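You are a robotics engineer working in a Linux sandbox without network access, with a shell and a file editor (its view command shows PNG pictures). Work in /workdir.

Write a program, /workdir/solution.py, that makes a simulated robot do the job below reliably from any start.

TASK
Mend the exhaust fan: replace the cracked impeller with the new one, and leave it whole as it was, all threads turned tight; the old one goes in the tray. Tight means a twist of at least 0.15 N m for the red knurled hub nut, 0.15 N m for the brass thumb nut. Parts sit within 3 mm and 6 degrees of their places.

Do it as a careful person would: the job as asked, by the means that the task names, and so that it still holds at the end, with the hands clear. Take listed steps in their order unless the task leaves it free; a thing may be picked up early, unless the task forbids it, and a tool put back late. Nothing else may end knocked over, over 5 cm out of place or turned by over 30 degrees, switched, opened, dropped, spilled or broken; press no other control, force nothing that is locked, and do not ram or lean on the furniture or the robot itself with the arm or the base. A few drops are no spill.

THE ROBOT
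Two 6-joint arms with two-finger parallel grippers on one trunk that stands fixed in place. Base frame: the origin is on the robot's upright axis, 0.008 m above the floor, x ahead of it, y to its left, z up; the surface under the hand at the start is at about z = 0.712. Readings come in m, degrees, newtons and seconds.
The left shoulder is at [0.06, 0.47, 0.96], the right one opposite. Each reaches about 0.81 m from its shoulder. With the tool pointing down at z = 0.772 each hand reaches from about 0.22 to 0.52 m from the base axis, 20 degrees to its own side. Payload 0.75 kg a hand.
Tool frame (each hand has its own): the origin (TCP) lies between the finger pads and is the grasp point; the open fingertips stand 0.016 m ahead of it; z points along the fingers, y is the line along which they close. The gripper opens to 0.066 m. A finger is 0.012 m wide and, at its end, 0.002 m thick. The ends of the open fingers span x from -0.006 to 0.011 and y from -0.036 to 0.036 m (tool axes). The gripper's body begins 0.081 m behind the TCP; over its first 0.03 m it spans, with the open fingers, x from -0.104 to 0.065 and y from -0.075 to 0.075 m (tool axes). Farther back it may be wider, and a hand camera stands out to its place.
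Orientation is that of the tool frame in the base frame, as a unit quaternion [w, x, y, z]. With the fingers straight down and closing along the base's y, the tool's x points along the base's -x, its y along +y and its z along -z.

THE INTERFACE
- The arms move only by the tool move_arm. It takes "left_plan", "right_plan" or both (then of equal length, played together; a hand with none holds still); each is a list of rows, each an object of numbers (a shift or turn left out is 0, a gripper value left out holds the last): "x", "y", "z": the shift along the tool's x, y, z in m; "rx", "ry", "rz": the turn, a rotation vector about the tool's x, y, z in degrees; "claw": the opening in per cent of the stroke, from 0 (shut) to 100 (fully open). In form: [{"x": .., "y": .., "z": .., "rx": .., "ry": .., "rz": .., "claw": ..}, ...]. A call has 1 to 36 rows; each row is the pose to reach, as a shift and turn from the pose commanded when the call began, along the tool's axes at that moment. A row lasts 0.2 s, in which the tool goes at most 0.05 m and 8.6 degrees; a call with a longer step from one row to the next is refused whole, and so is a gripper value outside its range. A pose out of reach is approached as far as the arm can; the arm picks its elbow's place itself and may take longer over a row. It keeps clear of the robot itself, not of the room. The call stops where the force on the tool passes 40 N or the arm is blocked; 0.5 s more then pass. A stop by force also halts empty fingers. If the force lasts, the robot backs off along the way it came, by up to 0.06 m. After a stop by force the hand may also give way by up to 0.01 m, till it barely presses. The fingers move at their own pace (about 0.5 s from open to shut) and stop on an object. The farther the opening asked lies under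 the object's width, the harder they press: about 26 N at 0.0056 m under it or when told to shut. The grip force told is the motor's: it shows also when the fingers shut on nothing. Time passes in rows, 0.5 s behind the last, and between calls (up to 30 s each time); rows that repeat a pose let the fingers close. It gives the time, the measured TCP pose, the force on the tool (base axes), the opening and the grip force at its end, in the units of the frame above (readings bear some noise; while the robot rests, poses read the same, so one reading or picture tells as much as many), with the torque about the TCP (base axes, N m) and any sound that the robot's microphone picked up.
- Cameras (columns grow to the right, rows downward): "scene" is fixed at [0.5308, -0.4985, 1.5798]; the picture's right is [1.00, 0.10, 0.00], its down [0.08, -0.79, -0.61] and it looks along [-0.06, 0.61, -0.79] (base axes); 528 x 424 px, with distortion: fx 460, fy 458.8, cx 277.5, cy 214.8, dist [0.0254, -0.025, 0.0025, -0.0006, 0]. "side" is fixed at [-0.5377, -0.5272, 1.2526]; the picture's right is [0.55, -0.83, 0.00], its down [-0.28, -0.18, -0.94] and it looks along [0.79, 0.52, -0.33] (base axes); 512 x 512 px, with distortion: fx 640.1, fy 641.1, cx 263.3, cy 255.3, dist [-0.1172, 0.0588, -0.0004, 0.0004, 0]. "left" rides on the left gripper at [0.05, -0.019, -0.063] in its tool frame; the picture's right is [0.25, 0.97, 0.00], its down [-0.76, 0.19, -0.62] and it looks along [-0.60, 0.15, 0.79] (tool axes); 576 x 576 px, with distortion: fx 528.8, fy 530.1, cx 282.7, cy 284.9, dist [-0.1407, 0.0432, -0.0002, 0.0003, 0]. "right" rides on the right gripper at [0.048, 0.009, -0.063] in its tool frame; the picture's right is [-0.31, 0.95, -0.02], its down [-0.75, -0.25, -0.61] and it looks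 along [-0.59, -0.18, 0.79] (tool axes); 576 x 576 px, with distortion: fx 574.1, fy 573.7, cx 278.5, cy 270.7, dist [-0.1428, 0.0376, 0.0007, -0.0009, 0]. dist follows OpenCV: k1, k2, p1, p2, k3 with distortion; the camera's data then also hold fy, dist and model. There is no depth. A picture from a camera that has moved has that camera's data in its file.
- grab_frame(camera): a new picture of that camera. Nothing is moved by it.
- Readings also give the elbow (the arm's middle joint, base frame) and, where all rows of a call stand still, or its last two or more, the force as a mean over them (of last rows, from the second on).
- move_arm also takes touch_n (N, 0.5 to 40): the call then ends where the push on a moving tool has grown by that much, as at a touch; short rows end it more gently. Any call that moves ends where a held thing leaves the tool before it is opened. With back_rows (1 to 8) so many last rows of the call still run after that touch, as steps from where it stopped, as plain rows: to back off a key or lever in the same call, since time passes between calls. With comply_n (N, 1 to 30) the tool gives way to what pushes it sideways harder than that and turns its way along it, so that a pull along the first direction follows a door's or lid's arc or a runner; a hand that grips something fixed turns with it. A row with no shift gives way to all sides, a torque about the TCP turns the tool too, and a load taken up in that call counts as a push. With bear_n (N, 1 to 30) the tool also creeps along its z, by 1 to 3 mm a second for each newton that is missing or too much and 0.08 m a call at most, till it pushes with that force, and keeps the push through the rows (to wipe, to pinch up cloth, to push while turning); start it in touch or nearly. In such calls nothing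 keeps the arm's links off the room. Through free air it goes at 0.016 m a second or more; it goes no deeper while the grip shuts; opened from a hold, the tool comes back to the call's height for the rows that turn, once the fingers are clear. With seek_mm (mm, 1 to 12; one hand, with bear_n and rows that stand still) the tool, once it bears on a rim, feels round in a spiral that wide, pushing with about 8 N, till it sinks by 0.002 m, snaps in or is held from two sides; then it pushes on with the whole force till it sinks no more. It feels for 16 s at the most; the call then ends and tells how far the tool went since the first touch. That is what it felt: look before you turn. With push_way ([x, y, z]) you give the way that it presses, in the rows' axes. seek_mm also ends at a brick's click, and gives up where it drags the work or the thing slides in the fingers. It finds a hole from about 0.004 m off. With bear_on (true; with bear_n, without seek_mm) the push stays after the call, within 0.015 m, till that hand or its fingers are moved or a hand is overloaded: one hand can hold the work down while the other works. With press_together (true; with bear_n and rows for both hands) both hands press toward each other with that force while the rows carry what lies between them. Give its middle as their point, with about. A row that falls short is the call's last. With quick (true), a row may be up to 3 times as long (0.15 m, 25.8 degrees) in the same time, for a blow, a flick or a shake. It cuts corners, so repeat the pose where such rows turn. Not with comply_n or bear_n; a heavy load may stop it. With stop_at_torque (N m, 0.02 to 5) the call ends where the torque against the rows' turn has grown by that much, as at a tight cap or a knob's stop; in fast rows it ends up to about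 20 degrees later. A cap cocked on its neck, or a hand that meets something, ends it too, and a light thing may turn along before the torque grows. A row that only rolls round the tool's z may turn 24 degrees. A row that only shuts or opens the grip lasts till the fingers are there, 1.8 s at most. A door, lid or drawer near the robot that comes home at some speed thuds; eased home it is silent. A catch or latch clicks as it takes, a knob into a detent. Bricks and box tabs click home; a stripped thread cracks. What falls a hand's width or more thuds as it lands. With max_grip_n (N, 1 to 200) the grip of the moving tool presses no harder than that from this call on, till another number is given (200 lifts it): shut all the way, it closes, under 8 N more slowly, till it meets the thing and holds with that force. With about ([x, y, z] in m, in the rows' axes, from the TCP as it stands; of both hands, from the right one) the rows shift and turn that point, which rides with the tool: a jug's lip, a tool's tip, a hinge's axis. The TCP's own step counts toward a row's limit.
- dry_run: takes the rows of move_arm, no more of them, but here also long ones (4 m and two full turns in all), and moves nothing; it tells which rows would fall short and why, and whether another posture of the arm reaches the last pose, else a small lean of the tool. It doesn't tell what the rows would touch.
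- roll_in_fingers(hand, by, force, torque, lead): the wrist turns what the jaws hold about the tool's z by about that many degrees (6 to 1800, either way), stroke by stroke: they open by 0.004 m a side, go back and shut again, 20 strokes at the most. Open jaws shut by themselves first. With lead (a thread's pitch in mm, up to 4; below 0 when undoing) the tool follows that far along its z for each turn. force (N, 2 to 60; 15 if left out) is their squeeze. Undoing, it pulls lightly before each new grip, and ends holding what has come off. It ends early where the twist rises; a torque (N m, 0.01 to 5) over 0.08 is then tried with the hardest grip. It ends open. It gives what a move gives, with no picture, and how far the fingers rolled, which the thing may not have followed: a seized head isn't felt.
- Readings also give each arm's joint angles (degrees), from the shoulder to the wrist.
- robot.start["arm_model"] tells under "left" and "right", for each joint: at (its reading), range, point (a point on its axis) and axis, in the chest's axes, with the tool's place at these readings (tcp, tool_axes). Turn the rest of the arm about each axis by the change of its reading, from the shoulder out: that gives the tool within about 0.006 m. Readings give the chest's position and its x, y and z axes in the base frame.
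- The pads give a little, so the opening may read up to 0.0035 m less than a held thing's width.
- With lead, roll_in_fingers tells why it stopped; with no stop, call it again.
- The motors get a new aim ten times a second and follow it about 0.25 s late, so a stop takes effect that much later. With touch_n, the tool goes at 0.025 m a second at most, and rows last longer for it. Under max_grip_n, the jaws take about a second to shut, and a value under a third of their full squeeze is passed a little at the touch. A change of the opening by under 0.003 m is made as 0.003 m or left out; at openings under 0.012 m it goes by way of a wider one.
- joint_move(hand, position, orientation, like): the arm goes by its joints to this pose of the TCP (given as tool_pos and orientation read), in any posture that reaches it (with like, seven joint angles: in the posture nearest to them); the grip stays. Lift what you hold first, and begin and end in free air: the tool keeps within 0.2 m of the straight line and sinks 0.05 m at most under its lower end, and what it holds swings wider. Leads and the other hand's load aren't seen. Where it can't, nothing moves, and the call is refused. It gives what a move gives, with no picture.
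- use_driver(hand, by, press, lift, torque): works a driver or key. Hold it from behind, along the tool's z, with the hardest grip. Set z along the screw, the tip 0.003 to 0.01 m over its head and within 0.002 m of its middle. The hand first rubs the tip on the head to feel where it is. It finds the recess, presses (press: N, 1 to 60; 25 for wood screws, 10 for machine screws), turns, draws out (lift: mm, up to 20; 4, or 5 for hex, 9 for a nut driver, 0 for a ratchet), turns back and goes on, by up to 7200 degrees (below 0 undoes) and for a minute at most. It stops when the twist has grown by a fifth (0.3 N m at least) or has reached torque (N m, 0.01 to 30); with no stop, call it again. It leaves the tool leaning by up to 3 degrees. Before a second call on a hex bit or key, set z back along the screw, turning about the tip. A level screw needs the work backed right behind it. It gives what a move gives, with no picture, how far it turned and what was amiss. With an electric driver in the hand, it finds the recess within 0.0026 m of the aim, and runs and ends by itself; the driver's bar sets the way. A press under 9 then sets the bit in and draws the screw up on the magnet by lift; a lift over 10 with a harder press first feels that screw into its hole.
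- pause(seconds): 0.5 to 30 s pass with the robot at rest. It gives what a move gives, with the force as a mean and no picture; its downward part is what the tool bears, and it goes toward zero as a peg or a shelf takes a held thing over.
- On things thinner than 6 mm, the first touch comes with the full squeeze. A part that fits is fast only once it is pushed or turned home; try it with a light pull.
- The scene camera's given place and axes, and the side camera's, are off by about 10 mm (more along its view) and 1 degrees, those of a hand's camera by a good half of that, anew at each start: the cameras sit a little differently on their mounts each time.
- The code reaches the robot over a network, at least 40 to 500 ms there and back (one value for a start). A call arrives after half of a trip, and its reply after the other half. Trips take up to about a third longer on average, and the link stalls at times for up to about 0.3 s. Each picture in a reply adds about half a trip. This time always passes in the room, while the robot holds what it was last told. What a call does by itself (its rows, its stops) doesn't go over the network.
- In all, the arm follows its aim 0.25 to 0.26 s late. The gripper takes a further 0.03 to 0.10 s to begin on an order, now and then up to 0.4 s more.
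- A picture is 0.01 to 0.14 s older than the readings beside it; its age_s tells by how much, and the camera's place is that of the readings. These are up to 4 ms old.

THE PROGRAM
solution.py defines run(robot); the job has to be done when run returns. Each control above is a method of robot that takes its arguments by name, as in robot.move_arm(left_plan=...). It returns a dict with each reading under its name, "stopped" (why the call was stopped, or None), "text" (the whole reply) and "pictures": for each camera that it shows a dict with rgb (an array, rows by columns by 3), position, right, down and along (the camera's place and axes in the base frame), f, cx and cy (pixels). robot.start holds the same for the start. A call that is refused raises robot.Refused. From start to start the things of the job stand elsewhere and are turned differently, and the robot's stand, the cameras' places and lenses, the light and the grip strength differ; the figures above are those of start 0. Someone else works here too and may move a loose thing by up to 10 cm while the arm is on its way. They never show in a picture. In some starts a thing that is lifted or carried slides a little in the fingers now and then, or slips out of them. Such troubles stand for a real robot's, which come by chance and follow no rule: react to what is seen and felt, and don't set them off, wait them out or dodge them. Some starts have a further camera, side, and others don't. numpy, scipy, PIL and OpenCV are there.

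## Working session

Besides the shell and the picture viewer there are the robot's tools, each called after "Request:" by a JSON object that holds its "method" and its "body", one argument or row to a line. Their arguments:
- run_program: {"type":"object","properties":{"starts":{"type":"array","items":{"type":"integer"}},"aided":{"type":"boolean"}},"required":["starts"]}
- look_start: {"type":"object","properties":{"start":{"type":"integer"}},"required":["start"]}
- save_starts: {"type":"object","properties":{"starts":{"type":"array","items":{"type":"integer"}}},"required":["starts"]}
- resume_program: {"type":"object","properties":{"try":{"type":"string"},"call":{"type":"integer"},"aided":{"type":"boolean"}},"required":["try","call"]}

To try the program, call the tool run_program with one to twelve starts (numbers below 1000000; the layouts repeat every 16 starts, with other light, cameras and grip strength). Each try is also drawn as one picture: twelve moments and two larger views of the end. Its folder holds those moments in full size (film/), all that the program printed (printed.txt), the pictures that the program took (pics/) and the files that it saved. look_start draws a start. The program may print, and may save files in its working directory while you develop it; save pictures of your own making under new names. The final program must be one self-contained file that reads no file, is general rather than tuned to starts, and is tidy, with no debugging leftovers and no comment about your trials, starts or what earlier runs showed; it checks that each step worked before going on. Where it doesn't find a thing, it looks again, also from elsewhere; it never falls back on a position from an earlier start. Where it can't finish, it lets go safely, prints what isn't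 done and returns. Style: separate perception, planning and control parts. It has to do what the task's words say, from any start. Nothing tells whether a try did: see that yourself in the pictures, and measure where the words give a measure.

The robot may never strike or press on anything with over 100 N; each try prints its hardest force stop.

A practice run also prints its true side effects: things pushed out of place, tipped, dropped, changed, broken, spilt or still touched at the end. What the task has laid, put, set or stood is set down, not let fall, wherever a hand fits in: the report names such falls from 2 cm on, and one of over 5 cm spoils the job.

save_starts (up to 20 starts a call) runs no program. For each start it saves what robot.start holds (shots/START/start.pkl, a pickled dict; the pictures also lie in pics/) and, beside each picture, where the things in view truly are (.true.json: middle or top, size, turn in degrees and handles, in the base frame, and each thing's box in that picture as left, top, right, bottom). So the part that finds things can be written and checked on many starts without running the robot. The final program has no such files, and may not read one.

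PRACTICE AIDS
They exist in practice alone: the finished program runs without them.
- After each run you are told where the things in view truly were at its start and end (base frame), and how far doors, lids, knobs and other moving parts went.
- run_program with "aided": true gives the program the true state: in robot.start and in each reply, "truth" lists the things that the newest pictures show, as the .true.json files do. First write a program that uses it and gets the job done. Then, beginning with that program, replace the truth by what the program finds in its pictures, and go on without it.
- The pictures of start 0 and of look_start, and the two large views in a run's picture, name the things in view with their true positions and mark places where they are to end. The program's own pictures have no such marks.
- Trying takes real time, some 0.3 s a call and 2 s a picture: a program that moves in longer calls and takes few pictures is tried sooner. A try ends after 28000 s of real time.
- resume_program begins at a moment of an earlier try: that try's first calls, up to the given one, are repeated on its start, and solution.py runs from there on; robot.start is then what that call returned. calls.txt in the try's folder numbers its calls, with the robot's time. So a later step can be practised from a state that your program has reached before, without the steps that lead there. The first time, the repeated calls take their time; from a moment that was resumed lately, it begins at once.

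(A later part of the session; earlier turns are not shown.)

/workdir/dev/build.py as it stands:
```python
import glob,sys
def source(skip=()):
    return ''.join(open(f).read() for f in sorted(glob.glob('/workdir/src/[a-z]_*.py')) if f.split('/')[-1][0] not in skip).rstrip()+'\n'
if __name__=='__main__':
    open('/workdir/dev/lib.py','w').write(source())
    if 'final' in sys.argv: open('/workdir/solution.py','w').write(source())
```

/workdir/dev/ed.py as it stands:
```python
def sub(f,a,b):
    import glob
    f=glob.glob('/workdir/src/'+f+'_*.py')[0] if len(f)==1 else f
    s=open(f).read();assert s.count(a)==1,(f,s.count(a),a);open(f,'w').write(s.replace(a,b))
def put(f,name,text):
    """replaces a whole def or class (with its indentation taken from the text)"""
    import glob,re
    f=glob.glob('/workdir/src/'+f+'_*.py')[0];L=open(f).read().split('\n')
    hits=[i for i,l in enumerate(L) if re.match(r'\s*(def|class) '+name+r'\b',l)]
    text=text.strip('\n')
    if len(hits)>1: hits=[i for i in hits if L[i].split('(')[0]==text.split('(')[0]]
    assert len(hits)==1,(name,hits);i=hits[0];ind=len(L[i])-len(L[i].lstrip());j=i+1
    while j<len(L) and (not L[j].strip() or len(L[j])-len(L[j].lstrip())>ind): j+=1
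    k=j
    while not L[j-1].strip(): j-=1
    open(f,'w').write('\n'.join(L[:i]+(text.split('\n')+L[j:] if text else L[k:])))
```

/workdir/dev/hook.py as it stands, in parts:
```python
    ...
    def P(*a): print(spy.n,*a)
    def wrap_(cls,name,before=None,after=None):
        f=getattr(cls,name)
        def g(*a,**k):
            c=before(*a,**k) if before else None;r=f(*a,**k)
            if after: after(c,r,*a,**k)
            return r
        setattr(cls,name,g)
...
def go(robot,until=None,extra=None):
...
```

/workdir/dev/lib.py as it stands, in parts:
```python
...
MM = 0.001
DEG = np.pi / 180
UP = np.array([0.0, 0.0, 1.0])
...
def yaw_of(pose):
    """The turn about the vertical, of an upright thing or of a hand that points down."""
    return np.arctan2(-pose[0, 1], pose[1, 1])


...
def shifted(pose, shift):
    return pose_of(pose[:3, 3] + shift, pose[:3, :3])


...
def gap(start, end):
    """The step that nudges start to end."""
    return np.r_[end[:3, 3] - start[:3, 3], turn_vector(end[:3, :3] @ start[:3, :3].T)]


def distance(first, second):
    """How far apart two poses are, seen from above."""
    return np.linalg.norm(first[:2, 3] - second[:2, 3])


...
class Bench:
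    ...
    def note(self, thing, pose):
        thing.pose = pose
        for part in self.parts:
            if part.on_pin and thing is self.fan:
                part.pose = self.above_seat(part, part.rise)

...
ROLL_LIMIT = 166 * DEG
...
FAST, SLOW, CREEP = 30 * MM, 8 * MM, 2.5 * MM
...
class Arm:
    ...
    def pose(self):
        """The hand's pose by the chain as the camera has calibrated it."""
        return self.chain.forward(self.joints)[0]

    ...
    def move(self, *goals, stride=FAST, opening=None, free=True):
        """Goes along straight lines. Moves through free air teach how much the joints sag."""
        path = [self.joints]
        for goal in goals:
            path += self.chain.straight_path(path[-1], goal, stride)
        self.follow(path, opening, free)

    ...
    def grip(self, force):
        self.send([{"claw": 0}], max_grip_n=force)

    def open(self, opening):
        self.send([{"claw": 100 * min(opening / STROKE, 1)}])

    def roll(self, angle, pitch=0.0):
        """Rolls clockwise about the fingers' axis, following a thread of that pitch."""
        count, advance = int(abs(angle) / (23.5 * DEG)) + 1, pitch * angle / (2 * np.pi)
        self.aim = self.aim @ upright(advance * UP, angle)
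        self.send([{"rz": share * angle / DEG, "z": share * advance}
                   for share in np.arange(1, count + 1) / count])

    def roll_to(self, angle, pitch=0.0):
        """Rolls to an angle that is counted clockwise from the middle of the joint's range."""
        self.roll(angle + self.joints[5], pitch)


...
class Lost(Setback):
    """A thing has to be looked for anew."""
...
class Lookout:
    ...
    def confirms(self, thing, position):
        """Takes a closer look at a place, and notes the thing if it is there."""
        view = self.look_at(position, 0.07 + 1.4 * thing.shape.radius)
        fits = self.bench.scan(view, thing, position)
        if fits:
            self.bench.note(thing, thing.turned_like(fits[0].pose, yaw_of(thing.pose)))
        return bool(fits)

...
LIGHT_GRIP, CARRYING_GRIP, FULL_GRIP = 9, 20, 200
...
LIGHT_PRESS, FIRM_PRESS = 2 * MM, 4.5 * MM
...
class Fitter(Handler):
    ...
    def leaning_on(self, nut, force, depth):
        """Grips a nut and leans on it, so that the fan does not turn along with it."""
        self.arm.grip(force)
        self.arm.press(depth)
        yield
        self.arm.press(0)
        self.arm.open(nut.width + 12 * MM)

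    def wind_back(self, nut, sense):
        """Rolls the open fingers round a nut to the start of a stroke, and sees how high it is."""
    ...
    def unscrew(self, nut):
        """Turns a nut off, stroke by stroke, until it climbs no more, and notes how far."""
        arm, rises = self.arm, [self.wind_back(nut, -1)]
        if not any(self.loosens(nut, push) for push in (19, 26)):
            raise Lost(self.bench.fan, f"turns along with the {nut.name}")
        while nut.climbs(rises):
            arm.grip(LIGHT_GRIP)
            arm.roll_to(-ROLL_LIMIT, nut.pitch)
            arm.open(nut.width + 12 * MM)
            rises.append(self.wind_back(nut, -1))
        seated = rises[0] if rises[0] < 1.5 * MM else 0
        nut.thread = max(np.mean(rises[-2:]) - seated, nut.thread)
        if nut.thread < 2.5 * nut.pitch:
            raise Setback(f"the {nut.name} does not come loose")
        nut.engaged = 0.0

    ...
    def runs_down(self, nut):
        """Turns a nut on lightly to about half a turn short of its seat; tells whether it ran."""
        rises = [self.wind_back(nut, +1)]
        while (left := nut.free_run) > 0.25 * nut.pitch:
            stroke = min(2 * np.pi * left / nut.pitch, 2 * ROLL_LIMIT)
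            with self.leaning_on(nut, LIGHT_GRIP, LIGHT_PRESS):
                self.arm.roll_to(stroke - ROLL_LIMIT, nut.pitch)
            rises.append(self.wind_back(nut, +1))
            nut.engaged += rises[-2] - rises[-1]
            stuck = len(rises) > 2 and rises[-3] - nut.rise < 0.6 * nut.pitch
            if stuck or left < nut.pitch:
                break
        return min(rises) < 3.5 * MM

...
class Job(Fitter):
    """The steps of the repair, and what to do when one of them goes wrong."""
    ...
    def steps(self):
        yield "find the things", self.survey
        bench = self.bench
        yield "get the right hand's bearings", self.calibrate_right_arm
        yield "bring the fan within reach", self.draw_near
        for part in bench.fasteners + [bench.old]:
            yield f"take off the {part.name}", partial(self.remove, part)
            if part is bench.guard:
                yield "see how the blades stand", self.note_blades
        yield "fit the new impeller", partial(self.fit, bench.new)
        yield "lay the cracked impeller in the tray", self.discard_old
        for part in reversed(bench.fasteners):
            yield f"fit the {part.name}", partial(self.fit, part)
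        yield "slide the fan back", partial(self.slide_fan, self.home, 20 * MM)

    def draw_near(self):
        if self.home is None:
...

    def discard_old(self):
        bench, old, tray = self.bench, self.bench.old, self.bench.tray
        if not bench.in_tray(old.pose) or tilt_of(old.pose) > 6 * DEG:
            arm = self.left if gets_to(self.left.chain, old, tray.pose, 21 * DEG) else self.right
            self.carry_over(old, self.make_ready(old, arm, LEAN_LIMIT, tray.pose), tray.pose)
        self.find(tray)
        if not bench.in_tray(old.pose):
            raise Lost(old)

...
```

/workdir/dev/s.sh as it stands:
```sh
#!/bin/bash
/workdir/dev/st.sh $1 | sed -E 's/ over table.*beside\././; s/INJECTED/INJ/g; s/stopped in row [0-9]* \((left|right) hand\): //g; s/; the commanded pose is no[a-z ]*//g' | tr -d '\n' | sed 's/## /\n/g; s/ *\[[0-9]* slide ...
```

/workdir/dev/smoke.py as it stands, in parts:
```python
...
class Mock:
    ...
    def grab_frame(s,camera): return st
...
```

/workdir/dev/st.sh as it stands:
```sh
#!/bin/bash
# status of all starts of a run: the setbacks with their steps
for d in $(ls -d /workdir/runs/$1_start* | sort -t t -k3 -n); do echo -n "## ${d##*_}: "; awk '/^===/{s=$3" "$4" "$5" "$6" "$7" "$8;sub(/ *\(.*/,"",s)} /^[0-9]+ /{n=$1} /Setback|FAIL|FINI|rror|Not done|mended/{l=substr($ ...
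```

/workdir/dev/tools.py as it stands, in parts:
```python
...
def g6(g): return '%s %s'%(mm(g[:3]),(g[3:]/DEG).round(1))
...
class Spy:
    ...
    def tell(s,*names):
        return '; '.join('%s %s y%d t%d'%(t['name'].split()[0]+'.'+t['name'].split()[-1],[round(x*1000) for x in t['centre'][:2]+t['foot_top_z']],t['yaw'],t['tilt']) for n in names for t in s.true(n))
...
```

```bash
cd /workdir; python - <<'E'
import sys; sys.path.insert(0,'dev')
from ed import *
sub('f','''            arm.grip(LIGHT_GRIP)
            arm.roll_to(-ROLL_LIMIT, nut.pitch)
            arm.open(nut.width + 12 * MM)
            rises.append''','''            with self.leaning_on(nut, LIGHT_GRIP, LIGHT_PRESS):
                self.arm.roll_to(-ROLL_LIMIT, nut.pitch)
            rises.append''')
sub('f','''        arm, rises = self.arm, [self.wind_back(nut, -1)]
''','''        rises = [self.wind_back(nut, -1)]
''')
sub('f','''                yield "see how the blades stand", self.note_blades
''','''                yield "see how the blades stand", self.note_blades
            if part is bench.hub_nut:
                yield "see how the fan stands", self.note_posts
''')
sub('f','''            yield f"fit the {part.name}", partial(self.fit, part)
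''','''            yield f"fit the {part.name}", partial(self.fit, part)
            if part is bench.hub_nut:
                yield "see where the studs stand", self.note_posts
''')
sub('f','''    def discard_old(self):
''','''    def note_posts(self):
        """Sees from farther off whether the fan has turned; from close by it looks round."""
        fan, before = self.bench.fan, self.bench.fan.pose
        if not self.confirms(fan, before[:3, 3]):
            raise Lost(fan)
        if distance(before, fan.pose) < 10 * MM and abs(gap(before, fan.pose)[5]) < 2 * DEG:
            self.bench.note(fan, before)

    def discard_old(self):
''')
sub('dev/hook.py','''    vs=[]
''','''    wrap_(Job,'confirms',lambda j,t,p:t.pose,lambda c,r,j,t,p:t is j.bench.fan and P('   POSTS',r,g6(gap(c,t.pose)),'yaw %.1f'%(yaw_of(t.pose)/DEG-45),tell(t)))
    vs=[]
''')
E
python dev/build.py
cat > dev/spin.py <<'E'
"""practice only: turns the whole fan by its hub nut, to test that the turn is seen"""
import sys; sys.path.insert(0,'/workdir/dev')
from tools import *
import lib,hook
def extra(job,spy):
    rng=np.random.default_rng(int(1e5*abs(sum(spy.start['pictures']['scene']['position']))))
    when=rng.choice(['off','on','none'],p=[.4,.3,.3]);angle=rng.choice([8,15,30,45,70,90,130,160,320]);done=[]
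    unscrew,tightens=Job.unscrew,Job.tightens
    def spin(j,nut,sense):
        done.append(1);a=j.arm
        j.wind_back(nut,sense);a.grip(FULL_GRIP);z=a.pose[2,3]
        a.move(shifted(a.pose,5*MM*UP),stride=CREEP,free=False)
        a.roll(sense*angle*DEG)
        a.move(shifted(a.pose,(z-a.pose[2,3]-MM)*UP),stride=CREEP,free=False);a.open(nut.width+12*MM)
        spy.grab_frame(camera='scene');print(spy.n,'INJECTED spin',sense*angle,spy.tell('green exhaust'))
    def unscrew2(j,nut):
        if when=='off' and nut is j.bench.hub_nut and not done: spin(j,nut,-1)
        return unscrew(j,nut)
    def tightens2(j,nut):
        r=tightens(j,nut)
        if when=='on' and nut is j.bench.hub_nut and not done: spin(j,nut,+1)
        return r
    Job.unscrew,Job.tightens=unscrew2,tightens2
def run(robot): hook.go(robot,extra=extra)
E
cp dev/spin.py solution.py
```

```text
(no output)
```

Request:
{"method": "run_program", "body": {
  "starts": [155,156,157,158,159,160,161,162,163,164,165,169],
  "aided": true
}}

```text
start 155: the program ran to its end; ended at 1567 s after 834 calls; force stops 0; side effects: none; picture: runs/056_start155/film.png
truly, at the start (base frame, m): new impeller middle [0.341, 0.049, 0.728], turned 114.0 degrees; brass collar middle [0.397, 0.227, 0.778], turned -92.0 degrees; wire guard middle [0.397, 0.227, 0.797], turned -47.0 degrees; red knurled hub nut middle [0.397, 0.227, 0.792], turned -92.0 degrees; brass thumb nut middle [0.331, 0.298, 0.784], turned -92.0 degrees; brass thumb nut middle [0.463, 0.156, 0.784], turned -92.0 degrees; cracked impeller middle [0.397, 0.224, 0.758], turned -92.0 degrees; fan scrap top [0.354, -0.128, 0.717], turned -108.0 degrees; tray middle [0.354, -0.128, 0.723], turned -108.0 degrees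; green exhaust fan middle [0.397, 0.227, 0.753], turned -92.0 degrees; batten holder middle [0.545, -0.106, 0.735], turned -90.0 degrees; wide yellow tape roll middle [0.589, -0.039, 0.744], turned -90.0 degrees; see-through carrier bag middle [0.569, -0.159, 0.771]; batten holder middle [0.543, -0.175, 0.735], turned -90.0 degrees; ceiling rose middle [0.632, -0.15, 0.767], turned -90.0 degrees; screw box middle [0.551, -0.246, 0.731], turned -85.0 degrees
truly, at the end (base frame, m): new impeller middle [0.382, 0.241, 0.758], turned 126.0 degrees; brass collar middle [0.384, 0.239, 0.778], turned -106.0 degrees; wire guard middle [0.384, 0.237, 0.797], turned -46.0 degrees; red knurled hub nut middle [0.384, 0.238, 0.792], turned -38.0 degrees; brass thumb nut middle [0.316, 0.308, 0.784], turned 80.0 degrees; brass thumb nut middle [0.452, 0.169, 0.784], turned -154.0 degrees; cracked impeller middle [0.355, -0.132, 0.731], turned -112.0 degrees; fan scrap top [0.354, -0.128, 0.717], turned -108.0 degrees; green exhaust fan middle [0.384, 0.238, 0.753], turned -91.0 degrees; lead's lamp holder middle [0.568, -0.386, 0.73], turned 133.0 degrees; lamp holder push bar middle [0.57, -0.389, 0.73], slid to -0.003 (shut -0.003, open 0.003); holder box middle [0.605, -0.485, 0.749], turned -90.0 degrees; screw box middle [0.551, -0.246, 0.731], turned -85.0 degrees; fan plate box middle [0.628, -0.607, 0.769], turned -40.0 degrees; tray middle [0.354, -0.128, 0.723], turned -108.0 degrees; batten holder middle [0.543, -0.175, 0.735], turned -90.0 degrees
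truly, parts that move: lamp holder push bar slides from -3 (shut) to 3 (open) mm: -3 at the start, -3 to -3 on the way, -3 at the end

start 156: the program ran to its end; ended at 1466 s after 883 calls; force stops 0; side effects: none; picture: runs/056_start156/film.png
truly, at the start (base frame, m): new impeller middle [0.35, 0.071, 0.727], turned 52.0 degrees; brass collar middle [0.389, 0.25, 0.776], turned -82.0 degrees; wire guard middle [0.389, 0.25, 0.795], turned -37.0 degrees; red knurled hub nut middle [0.389, 0.25, 0.79], turned -82.0 degrees; brass thumb nut middle [0.312, 0.308, 0.782], turned -82.0 degrees; brass thumb nut middle [0.466, 0.192, 0.782], turned -82.0 degrees; cracked impeller middle [0.389, 0.247, 0.757], turned -82.0 degrees; fan scrap top [0.377, -0.1, 0.716], turned -104.0 degrees; tray middle [0.377, -0.1, 0.722], turned -104.0 degrees; batten holder middle [0.549, -0.048, 0.733], turned -88.0 degrees; green exhaust fan middle [0.389, 0.25, 0.751], turned -82.0 degrees; see-through carrier bag middle [0.576, -0.1, 0.771]; batten holder middle [0.55, -0.117, 0.733], turned -88.0 degrees; wide yellow tape roll middle [0.59, 0.021, 0.743], turned -88.0 degrees; screw box middle [0.561, -0.188, 0.731], turned -83.0 degrees; ceiling rose middle [0.637, -0.088, 0.766], turned -88.0 degrees
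truly, at the end (base frame, m): new impeller middle [0.388, 0.255, 0.757], turned 49.0 degrees; brass collar middle [0.386, 0.252, 0.776], turned -116.0 degrees; wire guard middle [0.386, 0.252, 0.795], turned -50.0 degrees; red knurled hub nut middle [0.386, 0.252, 0.791], turned 161.0 degrees; brass thumb nut middle [0.323, 0.325, 0.782], turned 134.0 degrees; brass thumb nut middle [0.448, 0.18, 0.782], turned 42.0 degrees; cracked impeller middle [0.382, -0.089, 0.73], turned -118.0 degrees; fan scrap top [0.377, -0.1, 0.716], turned -104.0 degrees; green exhaust fan middle [0.386, 0.252, 0.751], turned -94.0 degrees; lead's lamp holder middle [0.54, -0.334, 0.729], turned 138.0 degrees; lamp holder push bar middle [0.542, -0.336, 0.729], slid to -0.003 (shut -0.003, open 0.003); holder box middle [0.626, -0.424, 0.744], turned -88.0 degrees; fan plate box middle [0.651, -0.549, 0.768], turned -41.0 degrees; exhaust fan leaflet middle [0.711, 0.334, 0.845], turned -103.0 degrees; screw box middle [0.561, -0.188, 0.731], turned -83.0 degrees; white cable coil middle [0.652, -0.551, 0.733], turned -89.0 degrees
truly, parts that move: lamp holder push bar slides from -3 (shut) to 3 (open) mm: -3 at the start, -3 to -3 on the way, -3 at the end

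start 157: the program ran to its end; ended at 1933 s after 975 calls; force stops 0; side effects: none; picture: runs/056_start157/film.png
truly, at the start (base frame, m): new impeller middle [0.414, 0.111, 0.731], turned -83.0 degrees; brass collar middle [0.457, 0.3, 0.78], turned -73.0 degrees; wire guard middle [0.457, 0.3, 0.798], turned -28.0 degrees; red knurled hub nut middle [0.457, 0.3, 0.794], turned -73.0 degrees; brass thumb nut middle [0.373, 0.344, 0.786], turned -73.0 degrees; brass thumb nut middle [0.54, 0.255, 0.786], turned -73.0 degrees; cracked impeller middle [0.458, 0.297, 0.761], turned -73.0 degrees; fan scrap top [0.441, -0.054, 0.721], turned -85.0 degrees; tray middle [0.441, -0.054, 0.727], turned -85.0 degrees; green exhaust fan middle [0.457, 0.3, 0.755], turned -73.0 degrees; batten holder middle [0.616, -0.011, 0.737], turned -84.0 degrees; see-through carrier bag middle [0.644, -0.062, 0.775]; batten holder middle [0.621, -0.08, 0.737], turned -84.0 degrees; wide yellow tape roll middle [0.652, 0.061, 0.747], turned -84.0 degrees; screw box middle [0.638, -0.15, 0.735], turned -79.0 degrees; exhaust fan leaflet middle [0.712, 0.463, 0.849], turned -85.0 degrees
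truly, at the end (base frame, m): new impeller middle [0.455, 0.296, 0.761], turned -81.0 degrees; brass collar middle [0.454, 0.299, 0.78], turned -87.0 degrees; wire guard middle [0.455, 0.3, 0.798], turned -34.0 degrees; red knurled hub nut middle [0.454, 0.299, 0.794], turned 16.0 degrees; brass thumb nut middle [0.375, 0.352, 0.786], turned -135.0 degrees; brass thumb nut middle [0.533, 0.246, 0.786], turned 0.0 degrees; cracked impeller middle [0.443, -0.06, 0.735], turned -109.0 degrees; fan scrap top [0.441, -0.054, 0.721], turned -85.0 degrees; green exhaust fan middle [0.454, 0.299, 0.755], turned -79.0 degrees; exhaust fan leaflet middle [0.712, 0.463, 0.849], turned -85.0 degrees
truly, parts that move: lamp holder push bar slides from -3 (shut) to 3 (open) mm: -3 at the start, -3 to -3 on the way, -3 at the end

start 158: the program ran to its end; ended at 1534 s after 914 calls; force stops 0; side effects: none; picture: runs/056_start158/film.png
truly, at the start (base frame, m): new impeller middle [0.457, -0.009, 0.734], turned -110.0 degrees; brass collar middle [0.5, 0.154, 0.783], turned -119.0 degrees; wire guard middle [0.5, 0.154, 0.801], turned -74.0 degrees; red knurled hub nut middle [0.5, 0.154, 0.797], turned -119.0 degrees; brass thumb nut middle [0.474, 0.244, 0.789], turned -119.0 degrees; brass thumb nut middle [0.527, 0.063, 0.789], turned -119.0 degrees; cracked impeller middle [0.499, 0.151, 0.764], turned -119.0 degrees; fan scrap top [0.336, -0.172, 0.723], turned -104.0 degrees; tray middle [0.336, -0.172, 0.729], turned -104.0 degrees; green exhaust fan middle [0.5, 0.154, 0.758], turned -119.0 degrees; batten holder middle [0.552, -0.201, 0.742], turned -102.0 degrees; wide yellow tape roll middle [0.609, -0.145, 0.749], turned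 -103.0 degrees; see-through carrier bag middle [0.564, -0.258, 0.778]; batten holder middle [0.535, -0.268, 0.742], turned -102.0 degrees; ceiling rose middle [0.627, -0.263, 0.772], turned -102.0 degrees; screw box middle [0.528, -0.339, 0.737], turned -97.0 degrees
truly, at the end (base frame, m): new impeller middle [0.498, 0.154, 0.764], turned -103.0 degrees; brass collar middle [0.498, 0.157, 0.783], turned -105.0 degrees; wire guard middle [0.499, 0.157, 0.801], turned -57.0 degrees; red knurled hub nut middle [0.498, 0.157, 0.797], turned 97.0 degrees; brass thumb nut middle [0.447, 0.237, 0.789], turned -52.0 degrees; brass thumb nut middle [0.549, 0.077, 0.789], turned 117.0 degrees; cracked impeller middle [0.334, -0.174, 0.738], turned -115.0 degrees; fan scrap top [0.336, -0.171, 0.723], turned -104.0 degrees; lead's lamp holder middle [0.476, -0.477, 0.737], turned 108.0 degrees; lamp holder push bar middle [0.477, -0.48, 0.736], slid to -0.003 (shut -0.003, open 0.003); screw box middle [0.528, -0.339, 0.737], turned -97.0 degrees; holder box middle [0.529, -0.584, 0.754], turned -102.0 degrees; batten holder middle [0.535, -0.268, 0.742], turned -102.0 degrees; tray middle [0.336, -0.171, 0.729], turned -104.0 degrees; see-through carrier bag middle [0.564, -0.258, 0.778]; ceiling rose middle [0.627, -0.263, 0.772], turned -102.0 degrees
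truly, parts that move: lamp holder push bar slides from -3 (shut) to 3 (open) mm: -3 at the start, -3 to -3 on the way, -3 at the end

start 159: the program ran to its end; ended at 1572 s after 921 calls; force stops 0; side effects: none; picture: runs/056_start159/film.png
truly, at the start (base frame, m): new impeller middle [0.278, -0.241, 0.738], turned -153.0 degrees; brass collar middle [0.438, 0.153, 0.789], turned -91.0 degrees; wire guard middle [0.438, 0.153, 0.808], turned -46.0 degrees; red knurled hub nut middle [0.438, 0.153, 0.803], turned -91.0 degrees; brass thumb nut middle [0.37, 0.223, 0.795], turned -91.0 degrees; brass thumb nut middle [0.506, 0.084, 0.795], turned -91.0 degrees; cracked impeller middle [0.438, 0.15, 0.769], turned -91.0 degrees; fan scrap top [0.382, -0.05, 0.728], turned -81.0 degrees; green exhaust fan middle [0.438, 0.153, 0.764], turned -91.0 degrees; tray middle [0.382, -0.05, 0.733], turned -81.0 degrees; wide yellow tape roll middle [0.569, -0.158, 0.754], turned -102.0 degrees; batten holder middle [0.513, -0.216, 0.745], turned -102.0 degrees; see-through carrier bag middle [0.525, -0.272, 0.781]; batten holder middle [0.497, -0.283, 0.745], turned -102.0 degrees; ceiling rose middle [0.589, -0.276, 0.776], turned -102.0 degrees; ceiling rose middle [0.619, -0.211, 0.739], turned -101.0 degrees
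truly, at the end (base frame, m): new impeller middle [0.433, 0.153, 0.769], turned -99.0 degrees; brass collar middle [0.434, 0.156, 0.789], turned -92.0 degrees; wire guard middle [0.435, 0.156, 0.808], turned -46.0 degrees; red knurled hub nut middle [0.434, 0.156, 0.803], turned 28.0 degrees; brass thumb nut middle [0.367, 0.226, 0.795], turned 0.0 degrees; brass thumb nut middle [0.502, 0.087, 0.795], turned 137.0 degrees; cracked impeller middle [0.38, -0.053, 0.742], turned -116.0 degrees; fan scrap top [0.382, -0.05, 0.728], turned -81.0 degrees; lead's lamp holder middle [0.46, -0.453, 0.741], turned 140.0 degrees; lamp holder push bar middle [0.462, -0.456, 0.74], slid to -0.003 (shut -0.003, open 0.003); screw box middle [0.491, -0.354, 0.741], turned -97.0 degrees; holder box middle [0.496, -0.599, 0.759], turned -102.0 degrees; batten holder middle [0.497, -0.283, 0.745], turned -102.0 degrees; see-through carrier bag middle [0.525, -0.272, 0.781]; ceiling rose middle [0.589, -0.276, 0.776], turned -102.0 degrees; drill bit box middle [0.612, -0.465, 0.748], turned -102.0 degrees
truly, parts that move: lamp holder push bar slides from -3 (shut) to 3 (open) mm: -3 at the start, -3 to -3 on the way, -3 at the end

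start 160: the program ran to its end; ended at 1597 s after 868 calls; force stops 0; side effects: none; picture: runs/056_start160/film.png
truly, at the start (base frame, m): new impeller middle [0.441, 0.078, 0.727], turned 40.0 degrees; brass collar middle [0.526, 0.205, 0.778], turned -118.0 degrees; wire guard middle [0.526, 0.205, 0.798], turned -73.0 degrees; red knurled hub nut middle [0.526, 0.205, 0.793], turned -118.0 degrees; brass thumb nut middle [0.496, 0.299, 0.785], turned -118.0 degrees; brass thumb nut middle [0.556, 0.11, 0.785], turned -118.0 degrees; cracked impeller middle [0.525, 0.202, 0.759], turned -118.0 degrees; fan scrap top [0.387, -0.118, 0.716], turned -81.0 degrees; green exhaust fan middle [0.526, 0.205, 0.753], turned -118.0 degrees; tray middle [0.387, -0.118, 0.722], turned -81.0 degrees; batten holder middle [0.579, -0.121, 0.733], turned -103.0 degrees; see-through carrier bag middle [0.59, -0.179, 0.77]
truly, at the end (base frame, m): new impeller middle [0.525, 0.208, 0.759], turned 26.0 degrees; brass collar middle [0.522, 0.207, 0.778], turned -121.0 degrees; wire guard middle [0.523, 0.206, 0.798], turned -72.0 degrees; red knurled hub nut middle [0.522, 0.207, 0.793], turned -138.0 degrees; brass thumb nut middle [0.492, 0.301, 0.785], turned 72.0 degrees; brass thumb nut middle [0.552, 0.112, 0.785], turned -166.0 degrees; cracked impeller middle [0.385, -0.122, 0.731], turned -118.0 degrees; fan scrap top [0.387, -0.118, 0.716], turned -81.0 degrees; lead's lamp holder middle [0.511, -0.362, 0.729], turned 114.0 degrees; lamp holder push bar middle [0.511, -0.365, 0.729], slid to -0.003 (shut -0.003, open 0.003); holder box middle [0.555, -0.504, 0.746], turned -103.0 degrees; fan plate box middle [0.551, -0.628, 0.769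], turned -52.0 degrees; screw box middle [0.555, -0.259, 0.731], turned -97.0 degrees; green exhaust fan middle [0.522, 0.207, 0.753], turned -117.0 degrees; white cable coil middle [0.548, -0.631, 0.734], turned -102.0 degrees; white carrier bag middle [0.65, -0.59, 0.777]
truly, parts that move: lamp holder push bar slides from -3 (shut) to 3 (open) mm: -3 at the start, -3 to -3 on the way, -3 at the end

start 161: the program ran to its end; ended at 1642 s after 903 calls; force stops 0; side effects: none; picture: runs/056_start161/film.png
truly, at the start (base frame, m): new impeller middle [0.438, 0.075, 0.736], turned 19.0 degrees; brass collar middle [0.44, 0.273, 0.787], turned -83.0 degrees; wire guard middle [0.44, 0.273, 0.807], turned -38.0 degrees; red knurled hub nut middle [0.44, 0.273, 0.802], turned -83.0 degrees; brass thumb nut middle [0.362, 0.334, 0.794], turned -83.0 degrees; brass thumb nut middle [0.517, 0.212, 0.794], turned -83.0 degrees; cracked impeller middle [0.44, 0.27, 0.768], turned -83.0 degrees; fan scrap top [0.447, -0.086, 0.726], turned -102.0 degrees; tray middle [0.447, -0.086, 0.732], turned -102.0 degrees; green exhaust fan middle [0.44, 0.273, 0.762], turned -83.0 degrees; exhaust fan leaflet middle [0.744, 0.418, 0.854], turned -81.0 degrees; batten holder middle [0.61, -0.028, 0.744], turned -84.0 degrees; see-through carrier bag middle [0.638, -0.079, 0.78]; batten holder middle [0.615, -0.097, 0.744], turned -84.0 degrees; wide yellow tape roll middle [0.646, 0.044, 0.752], turned -84.0 degrees; screw box middle [0.63, -0.167, 0.739], turned -79.0 degrees
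truly, at the end (base frame, m): new impeller middle [0.433, 0.276, 0.768], turned -109.0 degrees; brass collar middle [0.434, 0.279, 0.787], turned 90.0 degrees; wire guard middle [0.434, 0.278, 0.807], turned -27.0 degrees; red knurled hub nut middle [0.434, 0.279, 0.802], turned -146.0 degrees; brass thumb nut middle [0.347, 0.324, 0.794], turned 4.0 degrees; brass thumb nut middle [0.522, 0.234, 0.794], turned 160.0 degrees; cracked impeller middle [0.449, -0.087, 0.74], turned -108.0 degrees; fan scrap top [0.447, -0.086, 0.726], turned -102.0 degrees; green exhaust fan middle [0.434, 0.279, 0.762], turned 108.0 degrees; lead's lamp holder middle [0.641, -0.298, 0.739], turned 121.0 degrees; lamp holder push bar middle [0.642, -0.301, 0.738], slid to -0.003 (shut -0.003, open 0.003)
truly, parts that move: lamp holder push bar slides from -3 (shut) to 3 (open) mm: -3 at the start, -3 to -3 on the way, -3 at the end

start 162: the program ran to its end; ended at 1892 s after 971 calls; force stops 0; side effects: none; picture: runs/056_start162/film.png
truly, at the start (base frame, m): new impeller middle [0.456, 0.018, 0.74], turned 78.0 degrees; brass collar middle [0.518, 0.178, 0.789], turned -106.0 degrees; wire guard middle [0.518, 0.178, 0.808], turned -61.0 degrees; red knurled hub nut middle [0.518, 0.178, 0.803], turned -106.0 degrees; brass thumb nut middle [0.471, 0.261, 0.795], turned -106.0 degrees; brass thumb nut middle [0.564, 0.096, 0.795], turned -106.0 degrees; cracked impeller middle [0.517, 0.175, 0.77], turned -106.0 degrees; fan scrap top [0.426, -0.207, 0.73], turned -99.0 degrees; green exhaust fan middle [0.518, 0.178, 0.765], turned -106.0 degrees; tray middle [0.426, -0.207, 0.736], turned -99.0 degrees; batten holder middle [0.613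, -0.173, 0.746], turned -95.0 degrees; see-through carrier bag middle [0.632, -0.229, 0.785]; batten holder middle [0.605, -0.242, 0.746], turned -95.0 degrees; wide yellow tape roll middle [0.664, -0.11, 0.757], turned -95.0 degrees; screw box middle [0.607, -0.313, 0.744], turned -90.0 degrees
truly, at the end (base frame, m): new impeller middle [0.516, 0.183, 0.77], turned 112.0 degrees; brass collar middle [0.518, 0.181, 0.789], turned -122.0 degrees; wire guard middle [0.518, 0.181, 0.808], turned -58.0 degrees; red knurled hub nut middle [0.517, 0.181, 0.803], turned 29.0 degrees; brass thumb nut middle [0.468, 0.262, 0.795], turned -37.0 degrees; brass thumb nut middle [0.567, 0.1, 0.795], turned -157.0 degrees; cracked impeller middle [0.426, -0.209, 0.744], turned -118.0 degrees; fan scrap top [0.426, -0.207, 0.73], turned -99.0 degrees; tray middle [0.426, -0.207, 0.736], turned -99.0 degrees; lead's lamp holder middle [0.61, -0.453, 0.743], turned 119.0 degrees; lamp holder push bar middle [0.611, -0.456, 0.742], slid to -0.003 (shut -0.003, open 0.003); screw box middle [0.607, -0.313, 0.744], turned -90.0 degrees; green exhaust fan middle [0.517, 0.181, 0.765], turned -103.0 degrees; holder box middle [0.637, -0.556, 0.758], turned -95.0 degrees; batten holder middle [0.605, -0.242, 0.746], turned -95.0 degrees; see-through carrier bag middle [0.632, -0.229, 0.785]
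truly, parts that move: lamp holder push bar slides from -3 (shut) to 3 (open) mm: -3 at the start, -3 to -3 on the way, -3 at the end

start 163: the program ran to its end; ended at 1683 s after 907 calls; force stops 0; side effects: none; picture: runs/056_start163/film.png
truly, at the start (base frame, m): new impeller middle [0.344, 0.008, 0.732], turned -30.0 degrees; brass collar middle [0.454, 0.201, 0.782], turned -100.0 degrees; wire guard middle [0.454, 0.201, 0.801], turned -55.0 degrees; red knurled hub nut middle [0.454, 0.201, 0.796], turned -100.0 degrees; brass thumb nut middle [0.399, 0.28, 0.788], turned -100.0 degrees; brass thumb nut middle [0.51, 0.122, 0.788], turned -100.0 degrees; cracked impeller middle [0.454, 0.198, 0.763], turned -100.0 degrees; fan scrap top [0.34, -0.151, 0.721], turned -89.0 degrees; tray middle [0.34, -0.151, 0.727], turned -89.0 degrees; green exhaust fan middle [0.454, 0.201, 0.757], turned -100.0 degrees; batten holder middle [0.533, -0.163, 0.738], turned -101.0 degrees; see-through carrier bag middle [0.545, -0.22, 0.775]; wide yellow tape roll middle [0.589, -0.105, 0.746], turned -101.0 degrees; batten holder middle [0.518, -0.231, 0.738], turned -101.0 degrees; ceiling rose middle [0.609, -0.223, 0.772], turned -101.0 degrees; screw box middle [0.513, -0.302, 0.734], turned -95.0 degrees
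truly, at the end (base frame, m): new impeller middle [0.445, 0.205, 0.763], turned -43.0 degrees; brass collar middle [0.443, 0.207, 0.782], turned -120.0 degrees; wire guard middle [0.443, 0.207, 0.801], turned -70.0 degrees; red knurled hub nut middle [0.443, 0.207, 0.796], turned -14.0 degrees; brass thumb nut middle [0.409, 0.297, 0.788], turned 118.0 degrees; brass thumb nut middle [0.476, 0.116, 0.788], turned -85.0 degrees; cracked impeller middle [0.339, -0.15, 0.736], turned -116.0 degrees; fan scrap top [0.34, -0.151, 0.721], turned -89.0 degrees; lead's lamp holder middle [0.486, -0.443, 0.734], turned 125.0 degrees; lamp holder push bar middle [0.487, -0.446, 0.734], slid to -0.003 (shut -0.003, open 0.003); holder box middle [0.521, -0.545, 0.751], turned -99.0 degrees; screw box middle [0.513, -0.302, 0.734], turned -95.0 degrees; green exhaust fan middle [0.443, 0.207, 0.757], turned -115.0 degrees; fan plate box middle [0.519, -0.67, 0.774], turned -52.0 degrees; batten holder middle [0.518, -0.231, 0.738], turned -101.0 degrees; see-through carrier bag middle [0.545, -0.22, 0.775]
truly, parts that move: lamp holder push bar slides from -3 (shut) to 3 (open) mm: -3 at the start, -3 to -3 on the way, -3 at the end

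start 164: the program ran to its end; ended at 2004 s after 978 calls; force stops 0; side effects: none; picture: runs/056_start164/film.png
truly, at the start (base frame, m): new impeller middle [0.418, 0.062, 0.727], turned -139.0 degrees; brass collar middle [0.486, 0.243, 0.778], turned -108.0 degrees; wire guard middle [0.486, 0.243, 0.797], turned -63.0 degrees; red knurled hub nut middle [0.486, 0.243, 0.793], turned -108.0 degrees; brass thumb nut middle [0.442, 0.33, 0.785], turned -108.0 degrees; brass thumb nut middle [0.53, 0.155, 0.785], turned -108.0 degrees; cracked impeller middle [0.485, 0.24, 0.759], turned -108.0 degrees; fan scrap top [0.405, -0.164, 0.717], turned -96.0 degrees; tray middle [0.405, -0.164, 0.723], turned -96.0 degrees; green exhaust fan middle [0.486, 0.243, 0.753], turned -108.0 degrees; batten holder middle [0.583, -0.117, 0.735], turned -98.0 degrees; see-through carrier bag middle [0.599, -0.173, 0.771]; wide yellow tape roll middle [0.637, -0.056, 0.743], turned -98.0 degrees; batten holder middle [0.571, -0.185, 0.735], turned -98.0 degrees; ceiling rose middle [0.662, -0.173, 0.766], turned -98.0 degrees; screw box middle [0.569, -0.256, 0.73], turned -93.0 degrees
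truly, at the end (base frame, m): new impeller middle [0.466, 0.251, 0.759], turned -173.0 degrees; brass collar middle [0.468, 0.251, 0.778], turned -96.0 degrees; wire guard middle [0.469, 0.251, 0.797], turned -61.0 degrees; red knurled hub nut middle [0.468, 0.251, 0.793], turned -179.0 degrees; brass thumb nut middle [0.42, 0.337, 0.785], turned -86.0 degrees; brass thumb nut middle [0.517, 0.165, 0.785], turned 58.0 degrees; cracked impeller middle [0.408, -0.161, 0.732], turned -115.0 degrees; fan scrap top [0.405, -0.164, 0.717], turned -96.0 degrees; green exhaust fan middle [0.468, 0.251, 0.753], turned -106.0 degrees; lead's lamp holder middle [0.568, -0.395, 0.73], turned 111.0 degrees; lamp holder push bar middle [0.569, -0.398, 0.729], slid to -0.003 (shut -0.003, open 0.003); holder box middle [0.588, -0.501, 0.747], turned -98.0 degrees; tray middle [0.405, -0.164, 0.723], turned -96.0 degrees; screw box middle [0.569, -0.256, 0.73], turned -93.0 degrees; fan plate box middle [0.593, -0.624, 0.769], turned -48.0 degrees; white cable coil middle [0.59, -0.628, 0.734], turned -98.0 degrees
truly, parts that move: lamp holder push bar slides from -3 (shut) to 3 (open) mm: -3 at the start, -3 to -3 on the way, -3 at the end

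start 165: the program ran to its end; ended at 1855 s after 1009 calls; force stops 0; side effects: none; picture: runs/056_start165/film.png
truly, at the start (base frame, m): new impeller middle [0.439, -0.144, 0.726], turned -39.0 degrees; brass collar middle [0.482, 0.26, 0.776], turned -94.0 degrees; wire guard middle [0.482, 0.26, 0.794], turned -49.0 degrees; red knurled hub nut middle [0.482, 0.26, 0.79], turned -94.0 degrees; brass thumb nut middle [0.419, 0.333, 0.782], turned -94.0 degrees; brass thumb nut middle [0.544, 0.186, 0.782], turned -94.0 degrees; cracked impeller middle [0.481, 0.256, 0.756], turned -94.0 degrees; fan scrap top [0.442, 0.047, 0.715], turned -74.0 degrees; green exhaust fan middle [0.482, 0.26, 0.751], turned -94.0 degrees; tray middle [0.442, 0.047, 0.721], turned -74.0 degrees; exhaust fan leaflet middle [0.764, 0.415, 0.844], turned -85.0 degrees; batten holder middle [0.611, -0.082, 0.734], turned -90.0 degrees; see-through carrier bag middle [0.635, -0.135, 0.77]; wide yellow tape roll middle [0.655, -0.014, 0.743], turned -90.0 degrees; batten holder middle [0.609, -0.151, 0.734], turned -90.0 degrees
truly, at the end (base frame, m): new impeller middle [0.48, 0.261, 0.756], turned -22.0 degrees; brass collar middle [0.477, 0.262, 0.776], turned -99.0 degrees; wire guard middle [0.478, 0.262, 0.794], turned -49.0 degrees; red knurled hub nut middle [0.477, 0.262, 0.79], turned 48.0 degrees; brass thumb nut middle [0.413, 0.334, 0.782], turned 107.0 degrees; brass thumb nut middle [0.541, 0.19, 0.782], turned -129.0 degrees; cracked impeller middle [0.441, 0.043, 0.73], turned -110.0 degrees; fan scrap top [0.442, 0.047, 0.715], turned -74.0 degrees; green exhaust fan middle [0.477, 0.262, 0.751], turned -94.0 degrees; lead's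 lamp holder middle [0.617, -0.353, 0.728], turned 143.0 degrees; lamp holder push bar middle [0.619, -0.356, 0.728], slid to -0.003 (shut -0.003, open 0.003); holder box middle [0.673, -0.461, 0.745], turned -90.0 degrees
truly, parts that move: lamp holder push bar slides from -3 (shut) to 3 (open) mm: -3 at the start, -3 to -3 on the way, -3 at the end

start 169: the program ran to its end; ended at 1499 s after 885 calls; force stops 0; side effects: none; picture: runs/056_start169/film.png
truly, at the start (base frame, m): new impeller middle [0.308, -0.063, 0.736], turned -103.0 degrees; brass collar middle [0.386, 0.152, 0.786], turned -102.0 degrees; wire guard middle [0.386, 0.152, 0.804], turned -57.0 degrees; red knurled hub nut middle [0.386, 0.152, 0.8], turned -102.0 degrees; brass thumb nut middle [0.335, 0.232, 0.792], turned -102.0 degrees; brass thumb nut middle [0.438, 0.072, 0.792], turned -102.0 degrees; cracked impeller middle [0.386, 0.149, 0.767], turned -102.0 degrees; fan scrap top [0.253, -0.24, 0.726], turned -118.0 degrees; green exhaust fan middle [0.386, 0.152, 0.761], turned -102.0 degrees; exhaust fan leaflet middle [0.679, 0.16, 0.855], turned -104.0 degrees; tray middle [0.253, -0.24, 0.731], turned -118.0 degrees; wide yellow tape roll middle [0.496, -0.152, 0.754], turned -103.0 degrees; batten holder middle [0.44, -0.207, 0.743], turned -103.0 degrees; see-through carrier bag middle [0.451, -0.263, 0.778]; batten holder middle [0.422, -0.273, 0.743], turned -103.0 degrees; ceiling rose middle [0.514, -0.269, 0.778], turned -103.0 degrees
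truly, at the end (base frame, m): new impeller middle [0.374, 0.162, 0.767], turned -119.0 degrees; brass collar middle [0.376, 0.165, 0.786], turned -129.0 degrees; wire guard middle [0.376, 0.164, 0.804], turned -72.0 degrees; red knurled hub nut middle [0.376, 0.165, 0.8], turned -166.0 degrees; brass thumb nut middle [0.346, 0.256, 0.792], turned -76.0 degrees; brass thumb nut middle [0.405, 0.074, 0.792], turned 68.0 degrees; cracked impeller middle [0.247, -0.238, 0.74], turned -109.0 degrees; fan scrap top [0.253, -0.24, 0.726], turned -118.0 degrees; lead's lamp holder middle [0.375, -0.465, 0.739], turned 131.0 degrees; lamp holder push bar middle [0.377, -0.468, 0.739], slid to -0.003 (shut -0.003, open 0.003); screw box middle [0.415, -0.344, 0.739], turned -97.0 degrees; holder box middle [0.414, -0.589, 0.754], turned -103.0 degrees; see-through carrier bag middle [0.451, -0.263, 0.778]; green lead middle [0.561, -0.478, 0.776]; batten holder middle [0.422, -0.273, 0.743], turned -103.0 degrees; drill bit box middle [0.533, -0.458, 0.746], turned -103.0 degrees
truly, parts that move: lamp holder push bar slides from -3 (shut) to 3 (open) mm: -3 at the start, -3 to -3 on the way, -3 at the end
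```

```bash
cd /workdir; cp /tmp/final_053.py solution.py; dev/s.sh 056 | cut -c1-420; grep -H POSTS runs/056_*/out.txt | sed -E 's/runs.056_start//; s/.out.txt//; s/ +/ /g'
```

```text
start155: OK
start156: OK
start157:   [637 fit the guard] @640 the guard is not where it was.  [822 fit the near thumb nut] @831 the held thing left the tool OK
start158: OK
start159: OK
start160: OK
start161:   [403 fit the new impeller] @408 the new impeller is not where it was. OK
start162:   [512 fit the collar] @518 the collar is not where it was. OK
start163: OK
start164:   [550 fit the hub nut] @575 the hub nut sits askew in the fingers. OK
start165:   [387 take off the cracked impeller] @404 the hand does not get there.  [417 fit the new impeller] @468 the held thing left the tool  [506 lay the cracked impeller in] @521 the held thing left the tool  [750 fit the far thumb nut] @753 the far thumb nut is not where it was. OK
start169: OK
155:349 POSTS True [ 0. -0.6 0.6] [-0.1 0. 0.1] yaw -91.1 T[386, 238, 713] y-90 t0
155:595 POSTS True [ 0.6 -0.4 -0.3] [0.1 0.2 0.1] yaw -91.2 T[385, 238, 713] y-90 t0
156:368 POSTS True [-0. 0.2 -0.2] [-0. 0.1 0. ] yaw -80.4 T[384, 252, 712] y-81 t0
156:615 POSTS True [ 0.3 0.1 -0.3] [ -0.4 0.1 -48.5] yaw -127.9 T[379, 257, 712] y-129 t0
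157:365 POSTS True [-1.8 -0.9 0.1] [-0. 0.1 -0.2] yaw -73.0 T[451, 302, 717] y-73 t0
157:636 POSTS True [-0.6 -1.4 -0.2] [ -0.7 0.2 -30.1] yaw -107.2 T[445, 304, 717] y-107 t0
158:370 POSTS True [ 0.2 0.3 -0.4] [ 0.2 0.1 61.9] yaw -56.2 T[455, 189, 720] y-57 t0
158:646 POSTS True [ 0.7 0.2 -0.5] [ 0.5 -0.4 0.7] yaw -56.3 T[454, 189, 720] y-57 t0
159:393 POSTS True [ 0.1 -0.2 -0.4] [0. 0.2 0. ] yaw -90.2 T[419, 172, 724] y-91 t0
159:682 POSTS True [ 0.9 -1.2 -0.1] [ 0.2 0.2 -0.1] yaw -90.4 T[415, 175, 724] y-91 t0
160:366 POSTS True [ 0.9 -0.7 -0.9] [-0.2 -0.1 0.4] yaw -117.0 T[491, 230, 712] y-117 t0
160:629 POSTS True [ 1.4 -0.4 -0.6] [-0. -0.1 -0.1] yaw -117.4 T[487, 232, 712] y-117 t0
161:360 POSTS True [ 0.2 -0.4 0.4] [0.1 0.3 0. ] yaw -81.1 T[424, 282, 722] y-81 t0
161:655 POSTS True [ 0.3 -0.7 0. ] [ 0.1 0.1 27.1] yaw -59.8 T[414, 288, 722] y121 t0
162:392 POSTS True [-0.4 -0.5 -0.1] [-0. -0. 23.7] yaw -82.1 T[464, 223, 726] y-82 t0
162:665 POSTS True [-0.5 -1. 0.4] [ 0.1 0.4 -0. ] yaw -82.7 T[461, 225, 726] y-83 t0
163:365 POSTS True [ 0.2 1.7 -0.6] [0.3 0.1 0. ] yaw -97.9 T[453, 203, 717] y-99 t0
163:649 POSTS True [ 0.5 0.8 -1.2] [ 0.3 -0.1 -14.5] yaw -114.1 T[446, 208, 717] y-115 t0
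164:394 POSTS True [-0.8 -0.4 -0.1] [0. 0.6 0.1] yaw -105.9 T[480, 243, 713] y-106 t0
164:704 POSTS True [-0.2 -0.2 -0.2] [0.1 0.2 0.1] yaw -106.2 T[477, 245, 713] y-106 t0
165:364 POSTS True [-0.2 -0.3 0.4] [-0.2 0. 0.1] yaw -89.6 T[470, 263, 711] y-90 t0
165:720 POSTS True [-0.4 -0.2 -0.3] [0.3 0.4 0.1] yaw -91.0 T[465, 264, 711] y-92 t0
169:363 POSTS True [-0.1 0.3 -0.4] [0.1 0. 0.1] yaw -101.9 T[380, 157, 722] y-101 t0
169:622 POSTS True [ 0.2 -0.5 -0.8] [-0.1 0.1 -8.9] yaw -116.9 T[377, 162, 722] y-116 t0
```

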